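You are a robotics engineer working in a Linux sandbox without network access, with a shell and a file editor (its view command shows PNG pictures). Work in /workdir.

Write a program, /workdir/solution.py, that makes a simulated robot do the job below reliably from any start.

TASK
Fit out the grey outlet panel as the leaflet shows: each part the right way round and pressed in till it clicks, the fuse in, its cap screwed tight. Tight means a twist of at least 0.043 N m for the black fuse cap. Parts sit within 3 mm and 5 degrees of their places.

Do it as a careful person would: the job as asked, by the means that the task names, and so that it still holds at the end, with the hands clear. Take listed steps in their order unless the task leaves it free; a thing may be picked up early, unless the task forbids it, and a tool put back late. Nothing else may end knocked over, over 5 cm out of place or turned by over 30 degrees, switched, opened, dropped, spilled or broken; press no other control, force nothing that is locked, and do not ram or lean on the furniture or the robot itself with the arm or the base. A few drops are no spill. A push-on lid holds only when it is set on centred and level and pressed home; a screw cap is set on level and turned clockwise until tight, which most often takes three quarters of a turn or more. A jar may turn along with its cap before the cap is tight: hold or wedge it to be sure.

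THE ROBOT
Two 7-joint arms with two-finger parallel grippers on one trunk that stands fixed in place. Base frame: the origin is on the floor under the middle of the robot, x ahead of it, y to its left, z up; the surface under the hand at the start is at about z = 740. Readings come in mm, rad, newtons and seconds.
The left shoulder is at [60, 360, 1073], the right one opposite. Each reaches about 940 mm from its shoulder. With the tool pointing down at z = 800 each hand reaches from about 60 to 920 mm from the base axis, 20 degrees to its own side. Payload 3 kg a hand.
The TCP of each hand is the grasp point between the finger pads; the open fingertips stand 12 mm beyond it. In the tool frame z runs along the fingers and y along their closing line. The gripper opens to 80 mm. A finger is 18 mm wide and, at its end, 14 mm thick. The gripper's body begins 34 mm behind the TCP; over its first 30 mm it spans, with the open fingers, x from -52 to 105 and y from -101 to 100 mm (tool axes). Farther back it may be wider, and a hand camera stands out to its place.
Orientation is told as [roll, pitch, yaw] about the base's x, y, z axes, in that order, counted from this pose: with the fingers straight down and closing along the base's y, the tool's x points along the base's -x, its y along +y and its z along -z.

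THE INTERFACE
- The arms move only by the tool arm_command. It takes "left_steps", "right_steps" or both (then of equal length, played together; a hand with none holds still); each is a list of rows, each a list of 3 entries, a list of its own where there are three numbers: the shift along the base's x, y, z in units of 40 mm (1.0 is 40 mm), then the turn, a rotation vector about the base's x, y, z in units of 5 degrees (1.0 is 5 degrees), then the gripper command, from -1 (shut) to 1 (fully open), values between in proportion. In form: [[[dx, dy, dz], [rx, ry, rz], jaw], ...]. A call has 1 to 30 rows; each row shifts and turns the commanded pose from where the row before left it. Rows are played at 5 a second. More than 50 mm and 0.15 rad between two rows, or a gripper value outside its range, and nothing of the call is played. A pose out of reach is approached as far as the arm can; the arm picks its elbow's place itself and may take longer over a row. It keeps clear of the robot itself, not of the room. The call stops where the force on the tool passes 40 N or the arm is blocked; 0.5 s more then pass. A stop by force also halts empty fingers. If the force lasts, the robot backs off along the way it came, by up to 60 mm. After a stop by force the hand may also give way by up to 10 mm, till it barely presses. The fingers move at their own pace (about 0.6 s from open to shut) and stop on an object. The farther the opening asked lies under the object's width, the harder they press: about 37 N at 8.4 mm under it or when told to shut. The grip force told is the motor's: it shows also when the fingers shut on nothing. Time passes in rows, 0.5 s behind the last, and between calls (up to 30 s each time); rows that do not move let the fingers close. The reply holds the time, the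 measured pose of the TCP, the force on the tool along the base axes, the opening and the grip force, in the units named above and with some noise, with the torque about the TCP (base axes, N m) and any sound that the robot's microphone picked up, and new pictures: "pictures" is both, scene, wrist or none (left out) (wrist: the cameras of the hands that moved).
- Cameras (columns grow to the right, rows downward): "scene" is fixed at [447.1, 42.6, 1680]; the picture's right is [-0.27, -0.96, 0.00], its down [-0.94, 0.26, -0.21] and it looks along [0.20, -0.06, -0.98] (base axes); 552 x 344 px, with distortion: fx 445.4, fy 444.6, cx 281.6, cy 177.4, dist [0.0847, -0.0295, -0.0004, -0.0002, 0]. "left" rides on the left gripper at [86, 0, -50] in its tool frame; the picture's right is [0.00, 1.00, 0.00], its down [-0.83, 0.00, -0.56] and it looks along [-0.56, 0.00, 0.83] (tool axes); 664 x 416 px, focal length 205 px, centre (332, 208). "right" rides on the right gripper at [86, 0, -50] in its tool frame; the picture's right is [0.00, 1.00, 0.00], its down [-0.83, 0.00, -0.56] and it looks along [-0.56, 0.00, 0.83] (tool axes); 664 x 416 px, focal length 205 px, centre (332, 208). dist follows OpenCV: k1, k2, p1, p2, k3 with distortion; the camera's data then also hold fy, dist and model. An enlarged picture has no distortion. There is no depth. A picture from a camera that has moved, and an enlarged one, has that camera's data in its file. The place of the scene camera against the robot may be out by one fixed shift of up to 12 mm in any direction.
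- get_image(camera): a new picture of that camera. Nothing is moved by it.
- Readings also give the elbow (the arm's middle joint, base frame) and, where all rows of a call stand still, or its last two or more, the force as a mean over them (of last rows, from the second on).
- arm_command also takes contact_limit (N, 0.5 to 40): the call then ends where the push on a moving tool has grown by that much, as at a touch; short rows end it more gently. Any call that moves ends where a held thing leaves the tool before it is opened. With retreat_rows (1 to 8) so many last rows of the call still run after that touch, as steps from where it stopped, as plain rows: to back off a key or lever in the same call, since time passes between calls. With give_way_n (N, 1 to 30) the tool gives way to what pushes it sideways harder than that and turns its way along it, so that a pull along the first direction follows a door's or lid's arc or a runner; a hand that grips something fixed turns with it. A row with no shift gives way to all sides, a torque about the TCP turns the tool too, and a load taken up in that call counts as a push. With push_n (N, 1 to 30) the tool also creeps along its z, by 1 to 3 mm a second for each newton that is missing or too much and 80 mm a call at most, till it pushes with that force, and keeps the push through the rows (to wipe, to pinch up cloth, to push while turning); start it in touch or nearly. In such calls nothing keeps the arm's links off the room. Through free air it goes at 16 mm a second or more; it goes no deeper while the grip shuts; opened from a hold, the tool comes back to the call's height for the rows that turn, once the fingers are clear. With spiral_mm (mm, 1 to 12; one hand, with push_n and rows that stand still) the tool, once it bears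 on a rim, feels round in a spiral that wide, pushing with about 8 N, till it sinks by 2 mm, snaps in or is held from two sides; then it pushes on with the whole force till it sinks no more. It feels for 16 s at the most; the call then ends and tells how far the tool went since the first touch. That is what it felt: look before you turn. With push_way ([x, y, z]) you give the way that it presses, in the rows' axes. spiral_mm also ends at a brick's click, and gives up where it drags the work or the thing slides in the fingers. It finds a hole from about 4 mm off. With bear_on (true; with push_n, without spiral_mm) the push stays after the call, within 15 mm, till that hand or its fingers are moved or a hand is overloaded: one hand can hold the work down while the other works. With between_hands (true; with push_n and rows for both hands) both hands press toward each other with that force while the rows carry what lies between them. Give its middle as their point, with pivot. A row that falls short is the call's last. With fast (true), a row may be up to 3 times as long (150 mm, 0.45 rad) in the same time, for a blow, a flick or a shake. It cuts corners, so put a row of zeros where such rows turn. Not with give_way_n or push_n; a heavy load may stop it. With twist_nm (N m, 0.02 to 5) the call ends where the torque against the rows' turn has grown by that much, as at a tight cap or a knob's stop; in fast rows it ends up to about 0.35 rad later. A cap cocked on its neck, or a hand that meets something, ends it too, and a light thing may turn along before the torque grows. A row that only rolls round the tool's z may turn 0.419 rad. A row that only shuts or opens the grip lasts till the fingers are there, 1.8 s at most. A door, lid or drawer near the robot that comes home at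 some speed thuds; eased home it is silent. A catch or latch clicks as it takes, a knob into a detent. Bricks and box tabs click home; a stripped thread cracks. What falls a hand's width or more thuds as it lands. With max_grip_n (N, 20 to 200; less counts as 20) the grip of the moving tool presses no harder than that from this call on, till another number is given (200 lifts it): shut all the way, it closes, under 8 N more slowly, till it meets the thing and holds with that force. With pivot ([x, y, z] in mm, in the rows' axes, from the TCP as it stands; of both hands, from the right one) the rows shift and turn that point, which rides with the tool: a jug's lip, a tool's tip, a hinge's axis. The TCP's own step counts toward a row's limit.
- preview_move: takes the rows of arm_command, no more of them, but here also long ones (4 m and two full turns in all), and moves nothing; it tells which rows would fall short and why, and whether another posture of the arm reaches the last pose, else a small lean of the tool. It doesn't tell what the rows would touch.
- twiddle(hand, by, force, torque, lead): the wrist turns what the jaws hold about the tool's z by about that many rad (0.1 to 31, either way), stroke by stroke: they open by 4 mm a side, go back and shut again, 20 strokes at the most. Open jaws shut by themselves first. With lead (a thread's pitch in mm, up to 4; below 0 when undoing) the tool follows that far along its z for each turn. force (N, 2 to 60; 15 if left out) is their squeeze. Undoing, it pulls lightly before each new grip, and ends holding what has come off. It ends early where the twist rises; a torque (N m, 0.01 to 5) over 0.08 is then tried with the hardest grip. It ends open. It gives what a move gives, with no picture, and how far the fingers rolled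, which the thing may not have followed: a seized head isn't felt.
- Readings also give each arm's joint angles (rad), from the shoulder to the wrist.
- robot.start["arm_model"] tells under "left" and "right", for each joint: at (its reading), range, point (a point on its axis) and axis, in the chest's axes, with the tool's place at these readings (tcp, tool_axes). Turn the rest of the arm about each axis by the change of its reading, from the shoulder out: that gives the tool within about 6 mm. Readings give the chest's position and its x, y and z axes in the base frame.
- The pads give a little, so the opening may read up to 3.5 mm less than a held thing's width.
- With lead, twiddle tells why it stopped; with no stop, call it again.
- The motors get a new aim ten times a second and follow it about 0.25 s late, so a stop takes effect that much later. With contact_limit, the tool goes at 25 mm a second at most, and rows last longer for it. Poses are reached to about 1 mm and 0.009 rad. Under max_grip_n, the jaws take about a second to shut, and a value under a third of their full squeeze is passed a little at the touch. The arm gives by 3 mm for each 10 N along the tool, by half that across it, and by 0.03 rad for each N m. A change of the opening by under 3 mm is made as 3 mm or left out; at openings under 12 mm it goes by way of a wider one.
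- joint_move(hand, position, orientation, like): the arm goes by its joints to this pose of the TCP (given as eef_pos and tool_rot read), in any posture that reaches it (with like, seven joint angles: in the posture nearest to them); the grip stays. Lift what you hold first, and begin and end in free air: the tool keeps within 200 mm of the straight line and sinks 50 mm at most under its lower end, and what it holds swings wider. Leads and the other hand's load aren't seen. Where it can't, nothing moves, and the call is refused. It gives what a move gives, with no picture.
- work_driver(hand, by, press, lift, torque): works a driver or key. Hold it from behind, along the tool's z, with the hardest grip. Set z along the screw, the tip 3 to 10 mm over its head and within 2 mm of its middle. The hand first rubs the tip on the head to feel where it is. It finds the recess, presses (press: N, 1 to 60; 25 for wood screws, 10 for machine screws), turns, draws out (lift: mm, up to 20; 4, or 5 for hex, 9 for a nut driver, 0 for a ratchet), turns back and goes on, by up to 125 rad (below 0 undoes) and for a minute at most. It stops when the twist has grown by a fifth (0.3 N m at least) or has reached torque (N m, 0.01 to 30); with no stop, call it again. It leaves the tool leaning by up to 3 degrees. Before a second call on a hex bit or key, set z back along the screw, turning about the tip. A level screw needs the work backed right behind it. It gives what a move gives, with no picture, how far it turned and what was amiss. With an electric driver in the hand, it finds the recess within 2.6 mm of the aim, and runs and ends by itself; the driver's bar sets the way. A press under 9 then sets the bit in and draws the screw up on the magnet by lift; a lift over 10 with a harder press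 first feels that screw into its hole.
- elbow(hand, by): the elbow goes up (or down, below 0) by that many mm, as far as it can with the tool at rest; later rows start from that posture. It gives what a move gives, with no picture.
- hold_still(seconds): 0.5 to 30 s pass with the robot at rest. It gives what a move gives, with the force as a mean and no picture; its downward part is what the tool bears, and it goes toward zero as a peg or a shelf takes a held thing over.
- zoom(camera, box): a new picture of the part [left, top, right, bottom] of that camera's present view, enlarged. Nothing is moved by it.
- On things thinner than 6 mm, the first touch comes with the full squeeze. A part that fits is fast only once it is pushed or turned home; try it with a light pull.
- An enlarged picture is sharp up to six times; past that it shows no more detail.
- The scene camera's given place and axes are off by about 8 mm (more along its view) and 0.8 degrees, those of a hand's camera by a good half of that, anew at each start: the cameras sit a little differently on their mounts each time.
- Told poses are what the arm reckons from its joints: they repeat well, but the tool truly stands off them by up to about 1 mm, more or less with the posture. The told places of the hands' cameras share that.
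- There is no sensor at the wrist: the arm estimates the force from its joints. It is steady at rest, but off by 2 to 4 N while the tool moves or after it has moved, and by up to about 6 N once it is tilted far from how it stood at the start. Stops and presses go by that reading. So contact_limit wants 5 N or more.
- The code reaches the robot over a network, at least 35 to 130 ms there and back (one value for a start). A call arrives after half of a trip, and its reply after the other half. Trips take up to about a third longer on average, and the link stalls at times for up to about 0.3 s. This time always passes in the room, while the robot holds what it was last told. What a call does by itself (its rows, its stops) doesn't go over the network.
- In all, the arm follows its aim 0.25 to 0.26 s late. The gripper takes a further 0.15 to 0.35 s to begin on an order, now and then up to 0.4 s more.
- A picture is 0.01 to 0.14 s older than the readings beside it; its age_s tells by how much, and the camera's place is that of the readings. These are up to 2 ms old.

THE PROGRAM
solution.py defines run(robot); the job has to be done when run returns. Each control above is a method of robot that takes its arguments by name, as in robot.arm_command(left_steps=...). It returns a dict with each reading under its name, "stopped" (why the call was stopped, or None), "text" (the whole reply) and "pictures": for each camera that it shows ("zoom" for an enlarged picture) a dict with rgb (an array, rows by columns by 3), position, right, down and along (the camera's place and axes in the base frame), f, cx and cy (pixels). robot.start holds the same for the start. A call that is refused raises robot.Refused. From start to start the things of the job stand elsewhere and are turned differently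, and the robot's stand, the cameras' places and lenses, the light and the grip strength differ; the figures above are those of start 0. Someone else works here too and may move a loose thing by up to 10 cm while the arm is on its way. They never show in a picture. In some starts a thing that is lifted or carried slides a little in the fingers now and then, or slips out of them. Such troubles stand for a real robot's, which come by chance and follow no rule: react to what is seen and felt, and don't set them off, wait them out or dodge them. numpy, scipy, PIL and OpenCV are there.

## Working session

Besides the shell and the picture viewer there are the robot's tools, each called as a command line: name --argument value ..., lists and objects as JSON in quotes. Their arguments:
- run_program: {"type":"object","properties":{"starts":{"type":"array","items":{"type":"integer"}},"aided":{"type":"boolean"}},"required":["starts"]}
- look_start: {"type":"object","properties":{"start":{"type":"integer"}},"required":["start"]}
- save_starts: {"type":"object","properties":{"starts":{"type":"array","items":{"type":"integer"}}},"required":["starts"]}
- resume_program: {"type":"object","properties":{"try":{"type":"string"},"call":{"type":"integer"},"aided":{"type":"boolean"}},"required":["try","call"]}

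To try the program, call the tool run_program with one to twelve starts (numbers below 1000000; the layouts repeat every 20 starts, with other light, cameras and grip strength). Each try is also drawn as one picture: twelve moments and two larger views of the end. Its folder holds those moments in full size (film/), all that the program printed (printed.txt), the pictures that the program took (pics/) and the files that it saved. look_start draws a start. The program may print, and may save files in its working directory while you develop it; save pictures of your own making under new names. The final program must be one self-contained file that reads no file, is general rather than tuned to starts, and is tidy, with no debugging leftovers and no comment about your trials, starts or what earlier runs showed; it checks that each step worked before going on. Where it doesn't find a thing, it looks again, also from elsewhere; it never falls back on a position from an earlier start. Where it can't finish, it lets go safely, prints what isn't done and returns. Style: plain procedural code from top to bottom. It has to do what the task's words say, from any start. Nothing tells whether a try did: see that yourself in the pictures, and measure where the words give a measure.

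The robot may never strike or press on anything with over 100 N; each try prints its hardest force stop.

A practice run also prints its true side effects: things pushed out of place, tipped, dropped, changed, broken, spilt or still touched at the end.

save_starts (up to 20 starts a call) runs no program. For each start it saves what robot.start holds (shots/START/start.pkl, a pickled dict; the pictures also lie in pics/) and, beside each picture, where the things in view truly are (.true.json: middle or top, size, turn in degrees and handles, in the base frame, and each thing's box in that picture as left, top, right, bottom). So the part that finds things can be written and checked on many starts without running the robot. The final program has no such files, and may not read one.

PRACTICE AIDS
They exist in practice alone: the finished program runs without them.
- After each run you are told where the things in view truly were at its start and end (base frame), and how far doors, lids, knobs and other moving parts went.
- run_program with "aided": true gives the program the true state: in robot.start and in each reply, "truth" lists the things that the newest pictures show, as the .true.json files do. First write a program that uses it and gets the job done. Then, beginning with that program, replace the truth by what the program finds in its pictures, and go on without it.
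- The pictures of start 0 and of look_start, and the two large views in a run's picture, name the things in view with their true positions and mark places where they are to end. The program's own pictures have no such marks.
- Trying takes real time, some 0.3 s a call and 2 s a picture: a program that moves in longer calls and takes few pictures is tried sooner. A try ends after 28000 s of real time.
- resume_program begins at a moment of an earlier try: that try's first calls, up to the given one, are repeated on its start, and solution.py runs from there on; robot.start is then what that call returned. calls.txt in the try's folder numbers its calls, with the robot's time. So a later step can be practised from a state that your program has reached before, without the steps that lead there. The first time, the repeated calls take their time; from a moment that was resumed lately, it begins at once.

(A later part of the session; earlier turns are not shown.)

View /workdir/view/m.png

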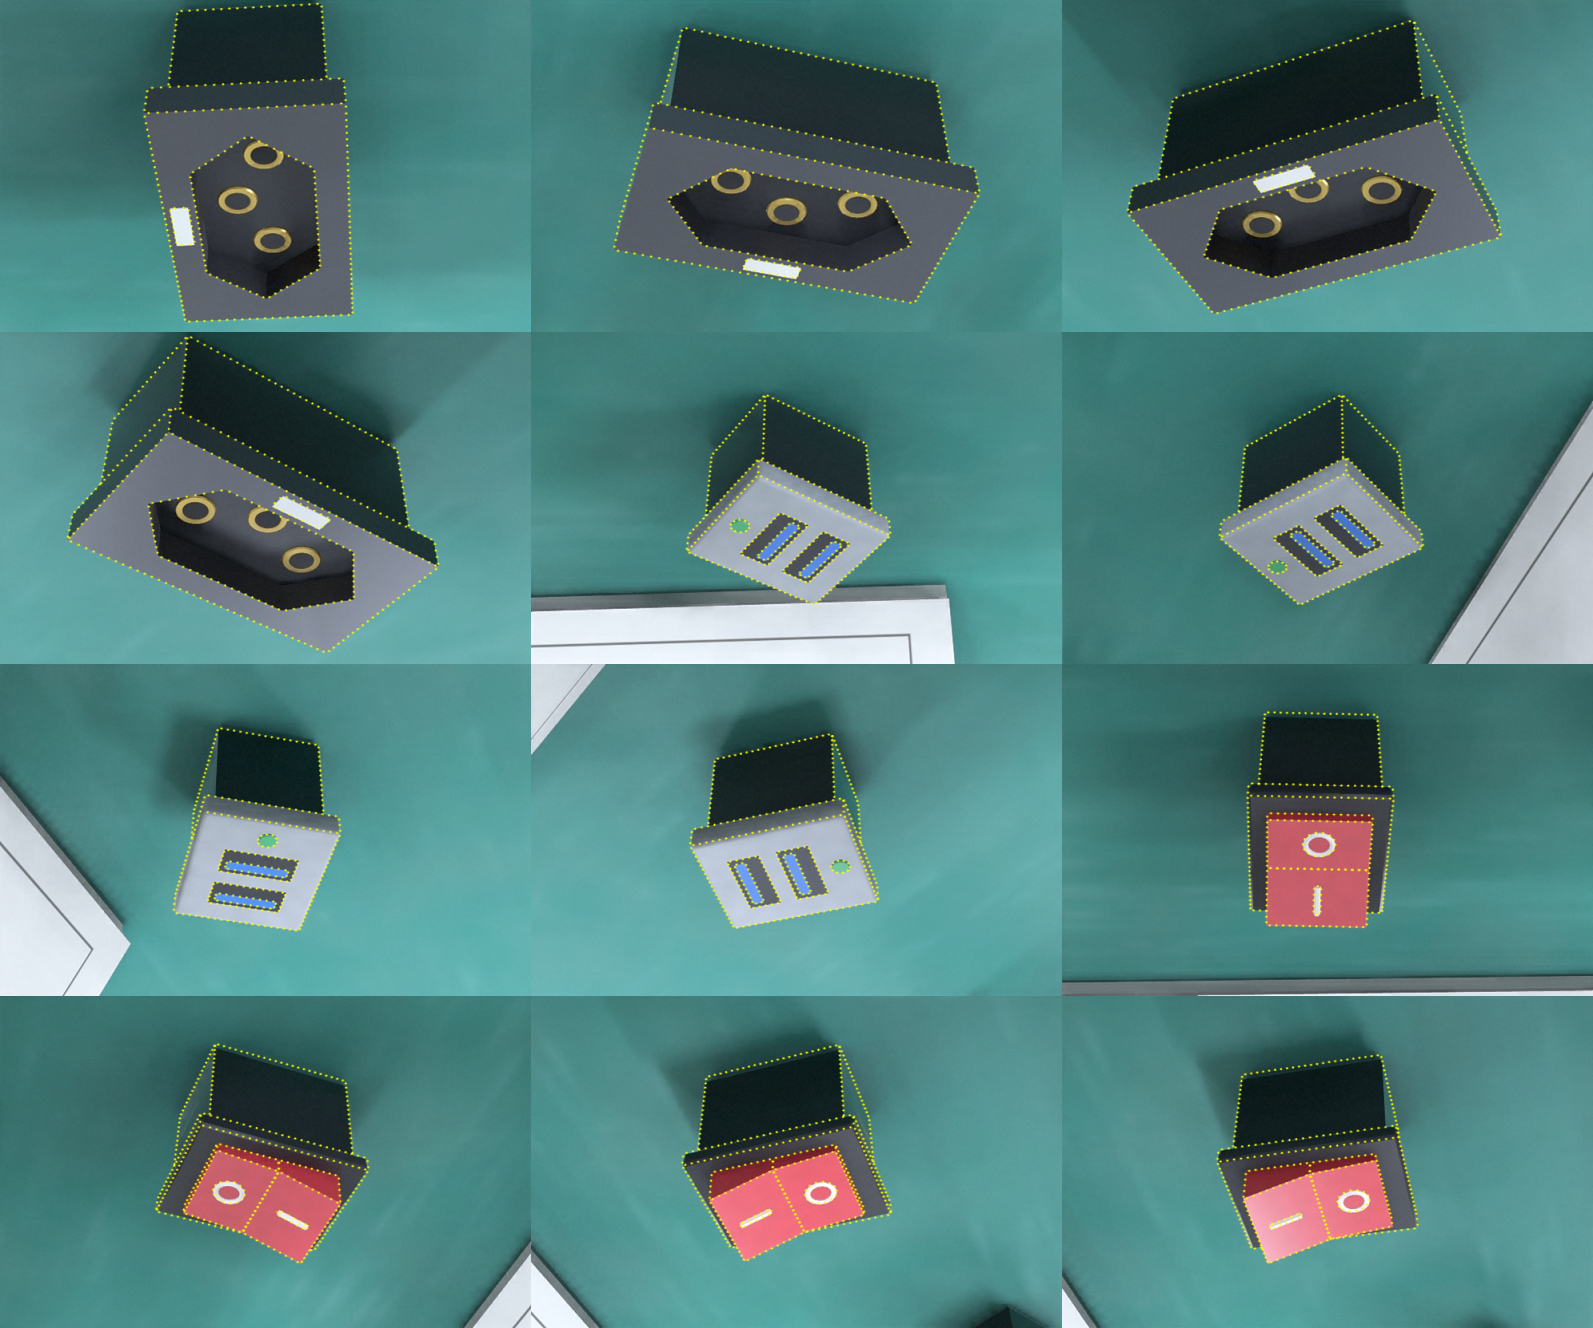

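```bash
cd /workdir; ls; ls dev runs; cat dev/p0_geom.py
```

```text
dev
pics
runs
shots
solution.py
start0
view
dev:
ba_panel.py
base0.py
cal0.pkl
dbg.py
dims.py
mont.py
off.py
p0_geom.py
p2_fit.py

runs:
002_start0
003_start8
004_start0
005_start0
006_start0
007_start0
008_start0
009_start0
010_start0
011_start0
"""Fits out the outlet panel as its leaflet shows.

Lengths are in mm and angles in degrees; a pose is a 4 x 4 matrix in the base frame.
Everything is found by fitting edge models to the pictures of the hand cameras.
"""
import itertools

import cv2
import numpy as np
from scipy.ndimage import map_coordinates
from scipy.optimize import least_squares
from scipy.spatial import ConvexHull
from scipy.spatial.transform import Rotation


# ---------------------------------------------------------------- geometry

def turn(x=0.0, y=0.0, z=0.0):
    """The pose that only turns, by this rotation vector."""
    pose = np.eye(4)
    pose[:3, :3] = Rotation.from_rotvec([x, y, z], degrees=True).as_matrix()
    return pose


def shift(x=0.0, y=0.0, z=0.0):
    pose = np.eye(4)
    pose[:3, 3] = x, y, z
    return pose


def apply(pose, points):
    return np.asarray(points, float) @ pose[:3, :3].T + pose[:3, 3]


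def inverse(pose):
    return np.linalg.inv(pose)


def rotation_between(first, second):
    """The rotation vector, in base axes, that takes the first pose's axes to the second's."""
    return Rotation.from_matrix(second[:3, :3] @ first[:3, :3].T).as_rotvec(degrees=True)


def angle_between(a, b):
    return np.degrees(np.arctan2(np.linalg.norm(np.cross(a, b)), np.dot(a, b)))


def heading(vector):
    return np.degrees(np.arctan2(vector[1], vector[0]))


def wrap(angle):
    return (angle + 180.0) % 360.0 - 180.0


def rectangle(x, y, length, width, z):
    return [(x + a * length / 2, y + b * width / 2, z) for a, b in ((1, 1), (-1, 1), (-1, -1), (1, -1))]


def circle(x, y, radius, z, corners=32):
    return [(x + radius * np.cos(a), y + radius * np.sin(a), z) for a in np.arange(corners) * 2 * np.pi / corners]


def box(xs, ys, zs):
    return list(itertools.product(xs, ys, zs))


def lathe(*rings):
    """Corners of a round solid, from its (radius, z) profile."""
    return [point for radius, z in rings for point in circle(0, 0, radius, z)]


def solid(corners):
    """A convex solid: its corners, its face planes and its edges with the normals on both sides."""
    corners = np.array(corners, float)
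    hull = ConvexHull(corners)
    normals = hull.equations[:, :3]
    edges = [(*corners[np.delete(hull.simplices[i], k)], normals[i], normals[j])
             for i, others in enumerate(hull.neighbors) for k, j in enumerate(others)
             if j > i and normals[i] @ normals[j] < 0.9999]
    planes = np.unique(hull.equations.round(5), axis=0)
    return {"corners": corners[hull.vertices], "planes": planes, "edges": edges}


def moved(body, pose):
    normals = body["planes"][:, :3] @ pose[:3, :3].T
    planes = np.column_stack([normals, body["planes"][:, 3] - normals @ pose[:3, 3]])
    return {"corners": apply(pose, body["corners"]), "planes": planes}


def outside(body, points):
    """How far each point lies outside a solid, at the least."""
    return (points @ body["planes"][:, :3].T + body["planes"][:, 3]).max(axis=1)


def edge_model(solids, marks=(), spacing=1.2):
    """Points along the edges of convex solids and along flat marks, whose corners run anticlockwise."""
    solids = [solid(corners) for corners in solids]
    lines = [(*edge, False) for body in solids for edge in body["edges"]]
    for mark in map(np.array, marks):
        normal = np.cross(mark[1] - mark[0], mark[2] - mark[1])
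        normal /= np.linalg.norm(normal)
        lines += [(a, b, normal, normal, True) for a, b in zip(mark, np.roll(mark, -1, axis=0))]
    rows = []
    for a, b, first, second, is_mark in lines:
        length = np.linalg.norm(b - a)
        count = max(1, round(length / spacing))
        sharp = is_mark or first @ second < 0.75
        rows += [(a + (b - a) * (k + 0.5) / count, (b - a) / length, first, second, sharp, is_mark)
                 for k in range(count)]
    model = dict(zip(("points", "tangents", "first", "second", "sharp", "mark"), map(np.array, zip(*rows))))
    model["solids"] = solids
    model["corners"] = np.vstack([body["corners"] for body in solids])
    model["middle"] = (model["corners"].min(axis=0) + model["corners"].max(axis=0)) / 2
    return model
```

```bash
cd /workdir; cat dev/p2_fit.py; cat dev/dbg.py; cat dev/mont.py
```

```text
# ---------------------------------------------------------------- fitting models to pictures

def project(view, points):
    local = (points - view["camera"][:3, 3]) @ view["camera"][:3, :3]
    return view["centre"] + view["f"] * local[..., :2] / np.maximum(local[..., 2:], 1.0)


def on_level(view, pixels, z):
    """Where the rays through these pixels meet the level plane at height z."""
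    flat = (np.asarray(pixels, float) - view["centre"]) / view["f"]
    rays = np.concatenate([flat, np.ones_like(flat[..., :1])], axis=-1) @ view["camera"][:3, :3].T
    eye = view["camera"][:3, 3]
    return eye + rays * (z - eye[2]) / np.minimum(rays[..., 2:], -1e-3)


def pixels_per_mm(view, point):
    return view["f"] / max(1.0, (point - view["camera"][:3, 3]) @ view["camera"][:3, 2])


def hidden(points, eye, bodies):
    """Which points have one of the solids between them and the eye."""
    rays = eye - points
    rays /= np.linalg.norm(rays, axis=1, keepdims=True)
    blocked = np.zeros(len(points), bool)
    for body in bodies:
        normals = body["planes"][:, :3]
        height, climb = points @ normals.T + body["planes"][:, 3] + 0.03, rays @ normals.T
        crossing = -height / np.where(np.abs(climb) < 1e-9, 1e-9, climb)
        enter = np.where(climb < 0, crossing, 0.0).max(axis=1, initial=0.0)
        leave = np.where(climb >= 0, crossing, np.linalg.norm(eye - points, axis=1)[:, None]).min(axis=1)
        blocked |= enter < leave
    return blocked


def visible_edges(model, pose, view, blockers=()):
    """The model's edge points that show in the view: their indices, pixels and normals in the picture."""
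    eye = apply(inverse(pose), view["camera"][:3, 3])
    sight = eye - model["points"]
    sight /= np.linalg.norm(sight, axis=1, keepdims=True)
    first, second = (sight * model["first"]).sum(axis=1), (sight * model["second"]).sum(axis=1)
    outline = (first > 0) != (second > 0)
    index = np.flatnonzero(outline | (model["sharp"] & (np.minimum(first, second) > 0.15)))
    index = index[~hidden(model["points"][index], eye, model["solids"])]
    points = apply(pose, model["points"][index])
    pixels = project(view, points)
    along = project(view, points + 0.2 * model["tangents"][index] @ pose[:3, :3].T) - pixels
    height, width = view["rgb"].shape[:2]
    keep = (pixels > 4).all(axis=1) & (pixels < (width - 5, height - 5)).all(axis=1)
    keep &= ~hidden(points, view["camera"][:3, 3], [*view["fingers"], *blockers])
    along /= np.linalg.norm(along, axis=1, keepdims=True) + 1e-12
    return index[keep], pixels[keep], np.column_stack([-along[:, 1], along[:, 0]])[keep]


def add_edges(view):
    """Adds a smoothed copy of the picture and the contrast that counts as a clear edge in it."""
    smooth = cv2.GaussianBlur(view["rgb"].astype(np.float32), (0, 0), 1.0)
    rows, columns = np.gradient(smooth, axis=(0, 1))
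    contrast = np.sqrt((rows ** 2 + columns ** 2).sum(axis=2)) / (smooth.mean(axis=2) + 30)
    view.update(smooth=smooth, slopes=(columns, rows), clear=max(0.03, 3.5 * float(np.median(contrast))))
    return view


def edge_maps(view, slack):
    """For each of 12 directions, how clear an edge that way lies within slack pixels (0 to 1)."""
    key = ("maps", slack)
    if key not in view:
        columns, rows = view["slopes"]
        scale = (view["smooth"].mean(axis=2) + 30) * view["clear"]
        xx, yy, xy = (columns ** 2).sum(axis=2), (rows ** 2).sum(axis=2), (columns * rows).sum(axis=2)
        strength = np.clip(np.sqrt(xx + yy) / scale - 0.4, 0, 1.2) / 1.2
        direction = 0.5 * np.arctan2(2 * xy, xx - yy)
        disc = cv2.getStructuringElement(cv2.MORPH_ELLIPSE, (2 * slack + 1, 2 * slack + 1))
        view[key] = np.stack([cv2.dilate((strength * np.cos(direction - k * np.pi / 12) ** 16).astype(np.float32), disc)
                              for k in range(12)])
    return view[key]


def search(model, view, poses, shifts, slack_mm, blockers=()):
    """Tries each pose at each shift; returns (score, pose) for the best shift of each pose, best first."""
    results = []
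    maps = edge_maps(view, max(1, round(slack_mm * pixels_per_mm(view, apply(poses[0], model["middle"])))))
    for pose in poses:
        index, _, normals = visible_edges(model, pose, view, blockers)
        step = 1 + len(index) // 150
        index, normals = index[::step], normals[::step]
        if len(index) < 8:
            continue
        bins = np.round(np.arctan2(normals[:, 1], normals[:, 0]) * 12 / np.pi).astype(int) % 12
        pixels = np.round(project(view, apply(pose, model["points"][index]) + shifts[:, None])).astype(int)
        columns, rows = pixels[..., 0].clip(0, maps.shape[2] - 1), pixels[..., 1].clip(0, maps.shape[1] - 1)
        scores = maps[bins, rows, columns].mean(axis=1)
        near_best = scores > scores.max() - 0.01
        centre = shifts[near_best].mean(axis=0)
        best = np.argmin(np.where(near_best, np.linalg.norm(shifts - centre, axis=1), np.inf))
        results.append((float(scores[best]), shift(*shifts[best]) @ pose))
    return sorted(results, key=lambda result: -result[0])


def match_edges(view, pixels, normals, reach):
    """Seeks an edge within reach pixels along each normal; returns its offsets and how clear it is."""
    offsets = np.linspace(-reach - 1, reach + 1, 2 * int(min(2 * reach, 40)) + 5)
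    tangents = normals[:, ::-1] * (1, -1)
    at = (pixels[:, None, None] + normals[:, None, None] * offsets[:, None, None]
          + tangents[:, None, None] * np.array([-2.0, 0.0, 2.0])[:, None])
    profile = np.stack([map_coordinates(view["smooth"][..., c], [at[..., 1], at[..., 0]], order=1, mode="nearest")
                        for c in range(3)], axis=-1).mean(axis=2)
    slope = np.linalg.norm(np.gradient(profile, offsets, axis=1), axis=2)
    strength = slope / (profile.mean(axis=2) + 30) / view["clear"]
    peak = (slope[:, 1:-1] >= slope[:, :-2]) & (slope[:, 1:-1] >= slope[:, 2:])
    merit = peak * np.minimum(strength[:, 1:-1], 6) ** 0.7 * np.exp(-(offsets[1:-1] / reach) ** 2)
    best, rows = merit.argmax(axis=1) + 1, np.arange(len(pixels))
    before, top, after = slope[rows, best - 1], slope[rows, best], slope[rows, best + 1]
    fraction = np.clip(0.5 * (before - after) / np.minimum(before - 2 * top + after, -1e-9), -0.5, 0.5)
    clear = np.clip(strength[rows, best] - 0.4, 0, 1) * (merit.max(axis=1) > 0)
    return offsets[best] + fraction * (offsets[1] - offsets[0]), clear


def nudged(pose, pivot, axes, step):
    """The pose shifted by step[:3] and turned by step[3:] about the pivot, both in the given axes."""
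    return shift(*(pivot + axes @ step[:3])) @ turn(*(axes @ step[3:])) @ shift(*-pivot) @ pose


def refine(model, pose, views, spread, axes=np.eye(3), reach=2.0, blockers=()):
    """Fits a pose to the views. spread is how far it may be off, along and about the given axes.

    Returns the pose and its support: the share of the model's visible edges that the views confirm.
    """
    pivot, spread, step = apply(pose, model["middle"]), np.array(spread, float), np.zeros(6)
    for reach_mm in (reach, reach, reach / 2, reach / 3, 0.0, 0.0):
        matches = []
        for view in views:
            index, pixels, normals = visible_edges(model, nudged(pose, pivot, axes, step), view, blockers)
            scale = pixels_per_mm(view, pivot)
            window = max(2.5, 0.4 * scale, reach_mm * scale)
            offsets, clear = match_edges(view, pixels, normals, window)
            matches.append((view, model["points"][index], pixels + normals * offsets[:, None], normals, clear,
                            np.full(len(index), window / 3)))

        def misses(trial):
            fitted = nudged(pose, pivot, axes, trial)
            return np.concatenate([((project(view, apply(fitted, points)) - found) * normals).sum(axis=1) / noise
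                                   for view, points, found, normals, _, noise in matches])

        clear = np.concatenate([match[4] for match in matches])
        if len(clear) < 8:
            return pose, 0.0
        base = misses(step)
        slopes = np.column_stack([(misses(step + 0.01 * unit) - base) / 0.01 for unit in np.eye(6)])
        change = np.zeros(6)
        for _ in range(5):
            weights = 0.3 * clear / (1 + (base + slopes @ change) ** 2)
            normal = slopes.T @ (slopes * weights[:, None]) + np.diag(spread ** -2)
            change = -np.linalg.solve(normal, slopes.T @ (weights * base) + step / spread ** 2)
        step += change
    return nudged(pose, pivot, axes, step), float(np.mean(clear * (np.abs(misses(step)) < 2)))

def draw(view, items, name=None, gamma=0.75):
    im=(255*(view['rgb']/255.)**gamma).astype(np.uint8).copy()
    for k,(model,pose) in enumerate(items):
        _,px,_=visible_edges(model,pose,view)
        for u,v in px: cv2.circle(im,(int(round(u*16)),int(round(v*16))),12,((255,255,0),(255,0,255),(0,255,255))[k%3],-1,cv2.LINE_AA,4)
    if name: cv2.imwrite(name,im[:,:,::-1])
    return im
def montage(ims,cols,name,sc=1):
    ims=[cv2.resize(i,(int(664*sc),int(416*sc)),interpolation=cv2.INTER_AREA) for i in ims]
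    while len(ims)%cols: ims.append(np.zeros_like(ims[0]))
    cv2.imwrite('/workdir/view/'+name+'.png',np.vstack([np.hstack(ims[i:i+cols]) for i in range(0,len(ims),cols)])[:,:,::-1])
import sys,cv2,numpy as np
out=sys.argv[1]; cols=int(sys.argv[2]); fs=sys.argv[3:]
import os
sc=float(os.environ.get('SC',1))
W,H=int(664*sc),int(416*sc)
L=[]
for f in fs:
    im=cv2.imread(f); g=float(os.environ.get('G',1))
    if g!=1: im=(255*(im/255.)**g).astype(np.uint8)
    im=cv2.resize(im,(W,H),interpolation=cv2.INTER_AREA); cv2.putText(im,'/'.join(f.split('/')[-2:])[-34:],(3,12),0,0.4,(0,255,255),1); L.append(im)
while len(L)%cols: L.append(np.zeros_like(L[0]))
cv2.imwrite('/workdir/view/'+out+'.png',np.vstack([np.hstack(L[i:i+cols]) for i in range(0,len(L),cols)]))
```

```bash
cd /workdir; cat dev/base0.py; cat dev/dims.py; cat dev/ba_panel.py
```

```text
import numpy as np, cv2, pickle
from scipy.spatial.transform import Rotation as Rot
R0=np.diag([-1.,1,-1])
st={}
def pose(h):
    r=st['r']; return np.array(r[h+'_eef_pos']), Rot.from_euler('xyz',r[h+'_tool_rot'])
def move(h,p,rpy=(0,0,0),jaw=1,**kw):
    p0,r0=pose(h)
    d=np.array(p)-p0; w=(Rot.from_euler('xyz',rpy,degrees=True)*r0.inv()).as_rotvec()
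    n=int(max(1,np.ceil(np.linalg.norm(d)/40),np.ceil(np.linalg.norm(w)/0.12)))
    st['r']=st['robot'].arm_command(**{h+'_steps':[[list(d/n/40),list(np.degrees(w)/n/5),jaw]]*n+[[[0,0,0],[0,0,0],jaw]]},**kw)
    r=st['r']
    print(h,np.round(p,1),rpy,'->',r[h+'_eef_pos'],np.round(np.degrees(r[h+'_tool_rot']),2),r[h+'_opening'],r[h+'_wrist_force'],r['stopped'])
def cam_of(h):
    p,r=pose(h); R=r.as_matrix()@R0
    a=np.radians(34.2)
    return dict(position=p+R@[86,0,-50],right=R@[0,1,0],down=R@[-np.cos(a),0,-np.sin(a)],along=R@[-np.sin(a),0,np.cos(a)],f=205.4,cx=332,cy=208)
def proj(c,P):
    d=np.array(P)-c['position']; z=d@c['along']
    return c['cx']+c['f']*(d@c['right'])/z, c['cy']+c['f']*(d@c['down'])/z
def zoom(h,P,w,name,c=None):
    c=c or cam_of(h)
    u,v=proj(c,P)
    W,H=2*c['cx'],2*c['cy']
    if h=='scene': W,H=552,344
    hh=int(w*H/W)
    u=int(np.clip(u,w,W-w)); v=int(np.clip(v,hh,H-hh))
    r=st['robot'].zoom(camera=h,box=[u-w,v-hh,u+w,v+hh])
    z=r['pictures']['zoom']
    cv2.imwrite(name+'.png',z['rgb'][:,:,::-1])
    d=dict(z); d.pop('rgb'); d['reading']={k:v for k,v in st['r'].items() if k not in('pictures','text')}; d['zr']={k:v for k,v in r.items() if k!='pictures'};d['hand']=h
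    pickle.dump(d,open(name+'.pkl','wb'))
    return r
def rep(h,tag=''):
    r=st['r']
    extra=[l[:110] for l in r['text'].split('\n') if not l.startswith(('left','right','chest','time_s'))]
    print(tag,r['time_s'],r[h+'_eef_pos'],np.round(np.degrees(r[h+'_tool_rot']),1).tolist(),'open',r[h+'_opening'],r[h+'_grip_force'],'F',r[h+'_wrist_force'],r[h+'_torque'],extra)
def rows(h,rw,tag='',**kw):
    st['r']=st['robot'].arm_command(**{h+'_steps':[[[v/40 for v in a],[v/5 for v in b],j] for a,b,j in rw]},**kw); rep(h,tag)
Z=[0,0,0]
J=lambda mm: mm/40-1
def tcp(h): return pose(h)[0]
def moveR(h,p,R,jaw,**kw):
    e=Rot.from_matrix(R@R0).as_euler('xyz',degrees=True)
    move(h,p,tuple(np.round(e,2).tolist()),jaw,**kw)
def toolR(h): return pose(h)[1].as_matrix()@R0
def RZ(a): return Rot.from_euler('z',a,degrees=True).as_matrix()
def RX(a): return Rot.from_euler('x',a,degrees=True).as_matrix()
def tr(name): return [t for t in st['robot'].get_image(camera='scene')['truth'] if t['name']==name]
import pickle,sys
for f in ('p0_geom','p2_fit','dbg'): exec(open('/workdir/dev/'+f+'.py').read())
np.set_printoptions(precision=2,suppress=True,linewidth=200)
C=pickle.load(open('/workdir/dev/cal0.pkl','rb'))
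def load(n,h):
    n='/workdir/runs/'+n
    d=pickle.load(open(n+'.pkl','rb')); cam=np.eye(4)
    cam[:3,:3]=Rotation.from_matrix(np.array([d['right'],d['down'],d['along']]).T).as_matrix(); cam[:3,3]=d['position']
    c=C[h]; cam=cam@shift(*c[:3])@turn(*np.degrees(c[3:6]))
    return add_edges(dict(rgb=cv2.imread(n+'.png')[:,:,::-1].copy(),camera=cam,f=d['f'],centre=np.array([d['cx'],d['cy']])-.5,fingers=[]))
def hexa(a,b,c,z): return [(c,b,z),(0,a,z),(-c,b,z),(-c,-b,z),(0,-a,z),(c,-b,z)]
def taper(a,b,d,t): return rectangle(0,0,2*a,2*b,0)+rectangle(0,0,2*(a-t),2*(b-t),-d)
def rounded(a,b,t,c): return rectangle(0,0,2*a,2*b,0)+rectangle(0,0,2*a,2*b,t-c)+rectangle(0,0,2*(a-c),2*(b-c),t)
def mains(g): return [box((-13,13),(-23,23),(0,g[0])),taper(g[1],g[2],g[3],g[10])],[rectangle(g[4],0,g[5],g[6],g[0]),hexa(g[7],g[8],g[9],g[0])]
def usb(g): return [box((-g[13],g[13]),(-g[15],g[15]),(g[16],g[17])),taper(g[1],g[2],g[3],g[14])],[rectangle(g[4],0,g[5],g[6],4),rectangle(g[7],0,g[5],g[6],4),circle(g[8],0,g[9],4.2,10),rectangle(g[4]+g[10],0,g[11],g[12],4),rectangle(g[7]+g[10],0,g[11],g[12],4)]
def rocker(g):
    t,a,w,h0,h1,h2=g[0],g[4],g[5],g[6],g[7],g[8]
    zi=lambda x:h1+(h2-h1)*x/a; zo=lambda x:h1+(h0-h1)*(-x)/a
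    return [box((-g[14],g[14]),(-12.4,12.4),(0.1,t)),taper(g[1],g[2],g[3],g[15]),
      [(x,y,z) for y in(-w,w) for x,z in((-a,t),(-a,h0),(0,h1),(0,t))],[(x,y,z) for y in(-w,w) for x,z in((a,t),(a,h2),(0,h1),(0,t))]],[[(x,y,zi(x)) for x,y,_ in rectangle(g[9],0,g[10],g[11],0)],[(x,y,zo(x)) for x,y,_ in circle(g[12],0,g[13],0,14)]]
def socket(g): return [lathe((g[0],0),(g[0],g[1])),lathe((g[2],g[1]),(g[2],10)),lathe((g[3],0),(g[3],-g[4]),(g[5],-26))],[circle(0,0,g[6],10,16)]
def cap(g): return [lathe((g[0],0),(g[0],g[1]))],[]
def fitdims(fn,g,views,pose0,cols=3):
    g=np.array(g,float); poses=[]
    m=edge_model(*fn(g))
    for v in views:
        S=np.array([(x,y,0) for x in np.arange(-4,4.1,.5) for y in np.arange(-4,4.1,.5)])
        poses.append(search(m,v,[pose0],S,.5)[0][1])
    for it in range(8):
        m=edge_model(*fn(g)); poses=[refine(m,p,[v],[1,1,.3,.5,.5,1],reach=1.)[0] for p,v in zip(poses,views)]
        J=[];r=[];w=[]
        for k,(p,v) in enumerate(zip(poses,views)):
            idx,px,n=visible_edges(m,p,v); s=pixels_per_mm(v,p[:3,3]); off,cl=match_edges(v,px,n,s*(.9 if it<4 else .45))
            cols_=[]
            for i in range(len(g)):
                # move each sample with the parameter
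                g2=g.copy(); g2[i]+=1e-4; m2=edge_model(*fn(g2))
                from scipy.spatial import cKDTree
                j=cKDTree(m2['points']).query(m['points'][idx])[1]; d=m2['points'][j]-m['points'][idx]; d[np.linalg.norm(d,axis=1)>1e-3]=0
                cols_.append(((project(v,apply(p,m['points'][idx]+d))-px)*n).sum(1)/1e-4)
            P=np.zeros((len(idx),6*len(views)))
            for i in range(6): P[:,6*k+i]=((project(v,apply(nudged(p,p[:3,3],np.eye(3),np.eye(6)[i]*1e-3),m['points'][idx]))-px)*n).sum(1)/1e-3
            J.append(np.hstack([np.array(cols_).T,P])); r.append(off); w.append(cl/(1+(off/2)**2))
        J=np.vstack(J);r=np.concatenate(r);w=np.concatenate(w)
        pri=np.r_[np.ones(len(g))*10,np.tile([1,1,300,30,30,1],len(views))]
        d=np.linalg.solve(J.T@(J*w[:,None])+np.diag(pri),J.T@(w*r)); g+=d[:len(g)]
    print(fn.__name__,g,'rms',np.sqrt((w*r*r).sum()/w.sum()))
    for p,v in zip(poses,views): print('   ',p[:3,3],rotation_between(pose0,p),refine(m,p,[v],[1,1,.3,.5,.5,1],reach=1.)[1])
    return [draw(v,[(m,p)]) for p,v in zip(poses,views)]
V=lambda n,k,h='L':[load('004_start0/%s%d'%(n,i),h) for i in range(k)]
ims=[]
ims+=fitdims(mains,[4,10.8,20.4,20,10.7,2.6,8.1,17.9,10.9,8.4,.2],V('mains',5),shift(655,258,760.4)@turn(z=-85))[1:5]
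ims+=fitdims(usb,[4,11.7,9.7,20,6,5.7,13,-3,-9.8,1.6,1,2.1,11,13.8,.2,11.8,.2,3.8],V('usb',5),shift(764,216,760.8)@turn(z=57))[1:5]
ims+=fitdims(rocker,[2.9,13.7,10.7,20,11.5,9,4.3,5.3,9,6.2,5.7,1.2,-6,2.8,15.9,.2],V('rocker',5),shift(760,-9,760.6)@turn(z=-1))[1:5]
montage(ims,3,'m',.8)
import sys; sys.path.insert(0,'/workdir/dev')
from off import *
np.set_printoptions(precision=3,suppress=True,linewidth=200)
G0=np.array([17,2.2,21.8,41, -17,2.2,21.8,41, 0,52,23.8,20, 14,-48.8,27.8,22, -21,-48.8,14.1])
def model(G):
    P=[];N=[]
    for k in range(4):
        x,y,a,b=G[4*k:4*k+4]
        for t in np.linspace(-.42,.42,12):
            for s in (-1,1):
                P+= [[x+s*a/2,y+t*b,0],[x+t*a,y+s*b/2,0]]; N+=[[s,0,0],[0,s,0]]
    x,y,D=G[16:19]
    for t in np.arange(32)*np.pi/16:
        P.append([x+D/2*np.cos(t),y+D/2*np.sin(t),0]);N.append([np.cos(t),np.sin(t),0])
    return np.array(P,float),np.array(N,float)
def place(q,P): return P@Rot.from_rotvec([q[4],q[5],q[3]]).as_matrix().T+q[:3]
def search(d,W,Wn,rng):
    p=proj(d,W); tn=np.cross(Wn,[0,0,1]); t=proj(d,W+tn*.1)-p; t/=np.linalg.norm(t,axis=1)[:,None]
    n=np.stack([-t[:,1],t[:,0]],1); n*=np.sign(((proj(d,W+Wn*.1)-p)*n).sum(1))[:,None]
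    s=np.arange(-rng,rng+.01,.5)
    prof=0
    for o in (-2,-1,0,1,2):
        Q=p[:,None]+n[:,None]*s[None,:,None]+t[:,None]*o
        prof=prof+map_coordinates(d['g'],[Q[...,1],Q[...,0]],order=1,mode='nearest')/5
    g=np.gradient(prof,axis=1); i=np.clip(g.argmax(1),1,len(s)-2); r=np.arange(len(i))
    a,b,c=g[r,i-1],g[r,i],g[r,i+1]
    off=s[i]+.5*np.clip(.5*(a-c)/np.minimum(a-2*b+c,-1e-9),-1,1)
    ok=(b>2)&(p[:,0]>8)&(p[:,0]<656)&(p[:,1]>8)&(p[:,1]<408)
    return p+n*off[:,None],n,ok
def solve(V,free_f=False,free_g=True,G=G0):
    for d in V: d['g']=gaussian_filter(d['rgb'][...,2].astype(float),.8)
    x=np.r_[np.zeros(7),630,30,776,0,0,0,G]
    for rng in (30,20,10,5,4,4):
        P,N=model(x[13:]); obs=[]
        for d in V:
            obs.append(search(corr(d,x[:7]),place(x[7:13],P),N,rng))
        def res(x,pri=True):
            P,N=model(x[13:]); W=place(x[7:13],P); r=[]
            for d,(m,n,ok) in zip(V,obs): r.append((((proj(corr(d,x[:7]),W)-m)*n).sum(1))[ok])
            if not pri: return r
            wg=(.3 if free_g and rng<10 else 300)
            return np.concatenate(r+[(x[13:]-G)*wg,[x[6]*(1 if free_f else 1e5)],x[11:13]*1e5])
        x=least_squares(res,x,loss='soft_l1',f_scale=max(.5,rng/8),x_scale='jac').x
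    print('cam',x[:3],np.degrees(x[3:6]),'f',x[6],'panel',x[7:10],np.degrees(x[10]))
    print(' G',x[13:])
    print(' rms',np.array([np.sqrt(np.mean(r**2)) for r in res(x,False)]))
    return x
if __name__=='__main__':
  out={}
  for h in 'LR':
    V=[load(f'/workdir/runs/004_start0/{h}p{i}') for i in range(11)]
    out[h]=solve(V); solve(V,True)
  pickle.dump(out,open('/workdir/dev/cal0.pkl','wb'))
```

```bash
cd /workdir; cat solution.py; ls runs/004_start0 | head -100; cat shots/0/pics/000_scene.true.json | head -c 5000
```

```text
import numpy as np, cv2, pickle
from scipy.spatial.transform import Rotation as Rot
R0=np.diag([-1.,1,-1])
st={}
def pose(h):
    r=st['r']; return np.array(r[h+'_eef_pos']), Rot.from_euler('xyz',r[h+'_tool_rot'])
def move(h,p,rpy=(0,0,0),jaw=1,**kw):
    p0,r0=pose(h)
    d=np.array(p)-p0; w=(Rot.from_euler('xyz',rpy,degrees=True)*r0.inv()).as_rotvec()
    n=int(max(1,np.ceil(np.linalg.norm(d)/40),np.ceil(np.linalg.norm(w)/0.12)))
    st['r']=st['robot'].arm_command(**{h+'_steps':[[list(d/n/40),list(np.degrees(w)/n/5),jaw]]*n+[[[0,0,0],[0,0,0],jaw]]},**kw)
    r=st['r']
    print(h,np.round(p,1),rpy,'->',r[h+'_eef_pos'],np.round(np.degrees(r[h+'_tool_rot']),2),r[h+'_opening'],r[h+'_wrist_force'],r['stopped'])
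def cam_of(h):
    p,r=pose(h); R=r.as_matrix()@R0
    a=np.radians(34.2)
    return dict(position=p+R@[86,0,-50],right=R@[0,1,0],down=R@[-np.cos(a),0,-np.sin(a)],along=R@[-np.sin(a),0,np.cos(a)],f=205.4,cx=332,cy=208)
def proj(c,P):
    d=np.array(P)-c['position']; z=d@c['along']
    return c['cx']+c['f']*(d@c['right'])/z, c['cy']+c['f']*(d@c['down'])/z
def zoom(h,P,w,name,c=None):
    c=c or cam_of(h)
    u,v=proj(c,P)
    W,H=2*c['cx'],2*c['cy']
    if h=='scene': W,H=552,344
    hh=int(w*H/W)
    u=int(np.clip(u,w,W-w)); v=int(np.clip(v,hh,H-hh))
    r=st['robot'].zoom(camera=h,box=[u-w,v-hh,u+w,v+hh])
    z=r['pictures']['zoom']
    cv2.imwrite(name+'.png',z['rgb'][:,:,::-1])
    d=dict(z); d.pop('rgb'); d['reading']={k:v for k,v in st['r'].items() if k not in('pictures','text')}; d['zr']={k:v for k,v in r.items() if k!='pictures'};d['hand']=h
    pickle.dump(d,open(name+'.pkl','wb'))
    return r
def rep(h,tag=''):
    r=st['r']
    extra=[l[:110] for l in r['text'].split('\n') if not l.startswith(('left','right','chest','time_s'))]
    print(tag,r['time_s'],r[h+'_eef_pos'],np.round(np.degrees(r[h+'_tool_rot']),1).tolist(),'open',r[h+'_opening'],r[h+'_grip_force'],'F',r[h+'_wrist_force'],r[h+'_torque'],extra)
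def rows(h,rw,tag='',**kw):
    st['r']=st['robot'].arm_command(**{h+'_steps':[[[v/40 for v in a],[v/5 for v in b],j] for a,b,j in rw]},**kw); rep(h,tag)
Z=[0,0,0]
J=lambda mm: mm/40-1
def tcp(h): return pose(h)[0]
def moveR(h,p,R,jaw,**kw):
    e=Rot.from_matrix(R@R0).as_euler('xyz',degrees=True)
    move(h,p,tuple(np.round(e,2).tolist()),jaw,**kw)
def toolR(h): return pose(h)[1].as_matrix()@R0
def RZ(a): return Rot.from_euler('z',a,degrees=True).as_matrix()
def RX(a): return Rot.from_euler('x',a,degrees=True).as_matrix()
def tr(name): return [t for t in st['robot'].get_image(camera='scene')['truth'] if t['name']==name]
def run(robot):
    st['r']=robot.start; st['robot']=robot
    h='right'
    for tq in (0.02,0.02,0.03,0.03,0.043,0.043,0.06,0.06,0.075,0.075,0.1,0.1,0.15,0.2,0.3,0.5):
        st['r']=robot.twiddle(hand=h,by=2.5,force=15,torque=tq,lead=1.0); 
        print(tq,tr('black fuse cap')[0]['yaw'],tr('black fuse socket')[0]['yaw'],st['r']['time_s'],[l for l in st['r']['text'].split('\n') if not l.startswith(('left','right','chest','time_s'))])
Lp0.pkl
Lp0.png
Lp1.pkl
Lp1.png
Lp10.pkl
Lp10.png
Lp2.pkl
Lp2.png
Lp3.pkl
Lp3.png
Lp4.pkl
Lp4.png
Lp5.pkl
Lp5.png
Lp6.pkl
Lp6.png
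Lp7.pkl
Lp7.png
Lp8.pkl
Lp8.png
Lp9.pkl
Lp9.png
Rp0.pkl
Rp0.png
Rp1.pkl
Rp1.png
Rp10.pkl
Rp10.png
Rp2.pkl
Rp2.png
Rp3.pkl
Rp3.png
Rp4.pkl
Rp4.png
Rp5.pkl
Rp5.png
Rp6.pkl
Rp6.png
Rp7.pkl
Rp7.png
Rp8.pkl
Rp8.png
Rp9.pkl
Rp9.png
block0.pkl
block0.png
block1.pkl
block1.png
block2.pkl
block2.png
block3.pkl
block3.png
calls.txt
cap0.pkl
cap0.png
cap1.pkl
cap1.png
cap2.pkl
cap2.png
cap3.pkl
cap3.png
film
film.png
mains0.pkl
mains0.png
mains1.pkl
mains1.png
mains2.pkl
mains2.png
mains3.pkl
mains3.png
mains4.pkl
mains4.png
pics
printed.txt
rocker0.pkl
rocker0.png
rocker1.pkl
rocker1.png
rocker2.pkl
rocker2.png
rocker3.pkl
rocker3.png
rocker4.pkl
rocker4.png
socket0.pkl
socket0.png
socket1.pkl
socket1.png
socket2.pkl
socket2.png
socket3.pkl
socket3.png
socket4.pkl
socket4.png
solution.py
usb0.pkl
usb0.png
usb1.pkl
usb1.png
{"time_s": 0.0, "things": [{"name": "white cartridge fuse", "centre": [675.0, -212.0, 760.0], "size": [6.0, 6.0, 32.0], "yaw": 90.0, "tilt": 0, "foot_top_z": [744.0, 776.0]}, {"name": "black mains outlet", "centre": [746.0, 94.0, 752.0], "size": [46.0, 26.0, 24.0], "yaw": -151.0, "tilt": 0, "foot_top_z": [740.0, 764.0], "box": [210, 120, 234, 143]}, {"name": "black mains outlet", "centre": [655.0, 258.0, 752.0], "size": [46.0, 26.0, 24.0], "yaw": -176.0, "tilt": 0, "foot_top_z": [740.0, 764.0], "box": [145, 178, 165, 203]}, {"name": "grey usb module", "centre": [764.0, 216.0, 752.0], "size": [24.0, 28.0, 24.0], "yaw": -34.0, "tilt": 0, "foot_top_z": [740.0, 764.0], "box": [155, 129, 173, 146]}, {"name": "red rocker", "centre": [760.0, -9.0, 754.0], "size": [25.0, 32.0, 29.0], "yaw": -92.0, "tilt": 0, "foot_top_z": [740.0, 769.0], "box": [259, 106, 273, 124]}, {"name": "black fuse socket", "centre": [482.0, -7.0, 749.0], "size": [19.0, 19.0, 36.0], "yaw": 156.0,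 "tilt": 84, "foot_top_z": [737.0, 760.0], "box": [295, 229, 304, 247]}, {"name": "black fuse cap", "centre": [629.0, -116.0, 748.0], "size": [18.0, 18.0, 17.0], "yaw": 112.0, "tilt": 0, "foot_top_z": [740.0, 757.0], "box": [325, 155, 334, 164]}, {"name": "grey outlet panel", "centre": [630.0, 30.0, 775.0], "size": [150.0, 80.0, 2.0], "yaw": -90.0, "tilt": 0, "foot_top_z": [774.0, 776.0], "box": [225, 147, 304, 201]}]}
```

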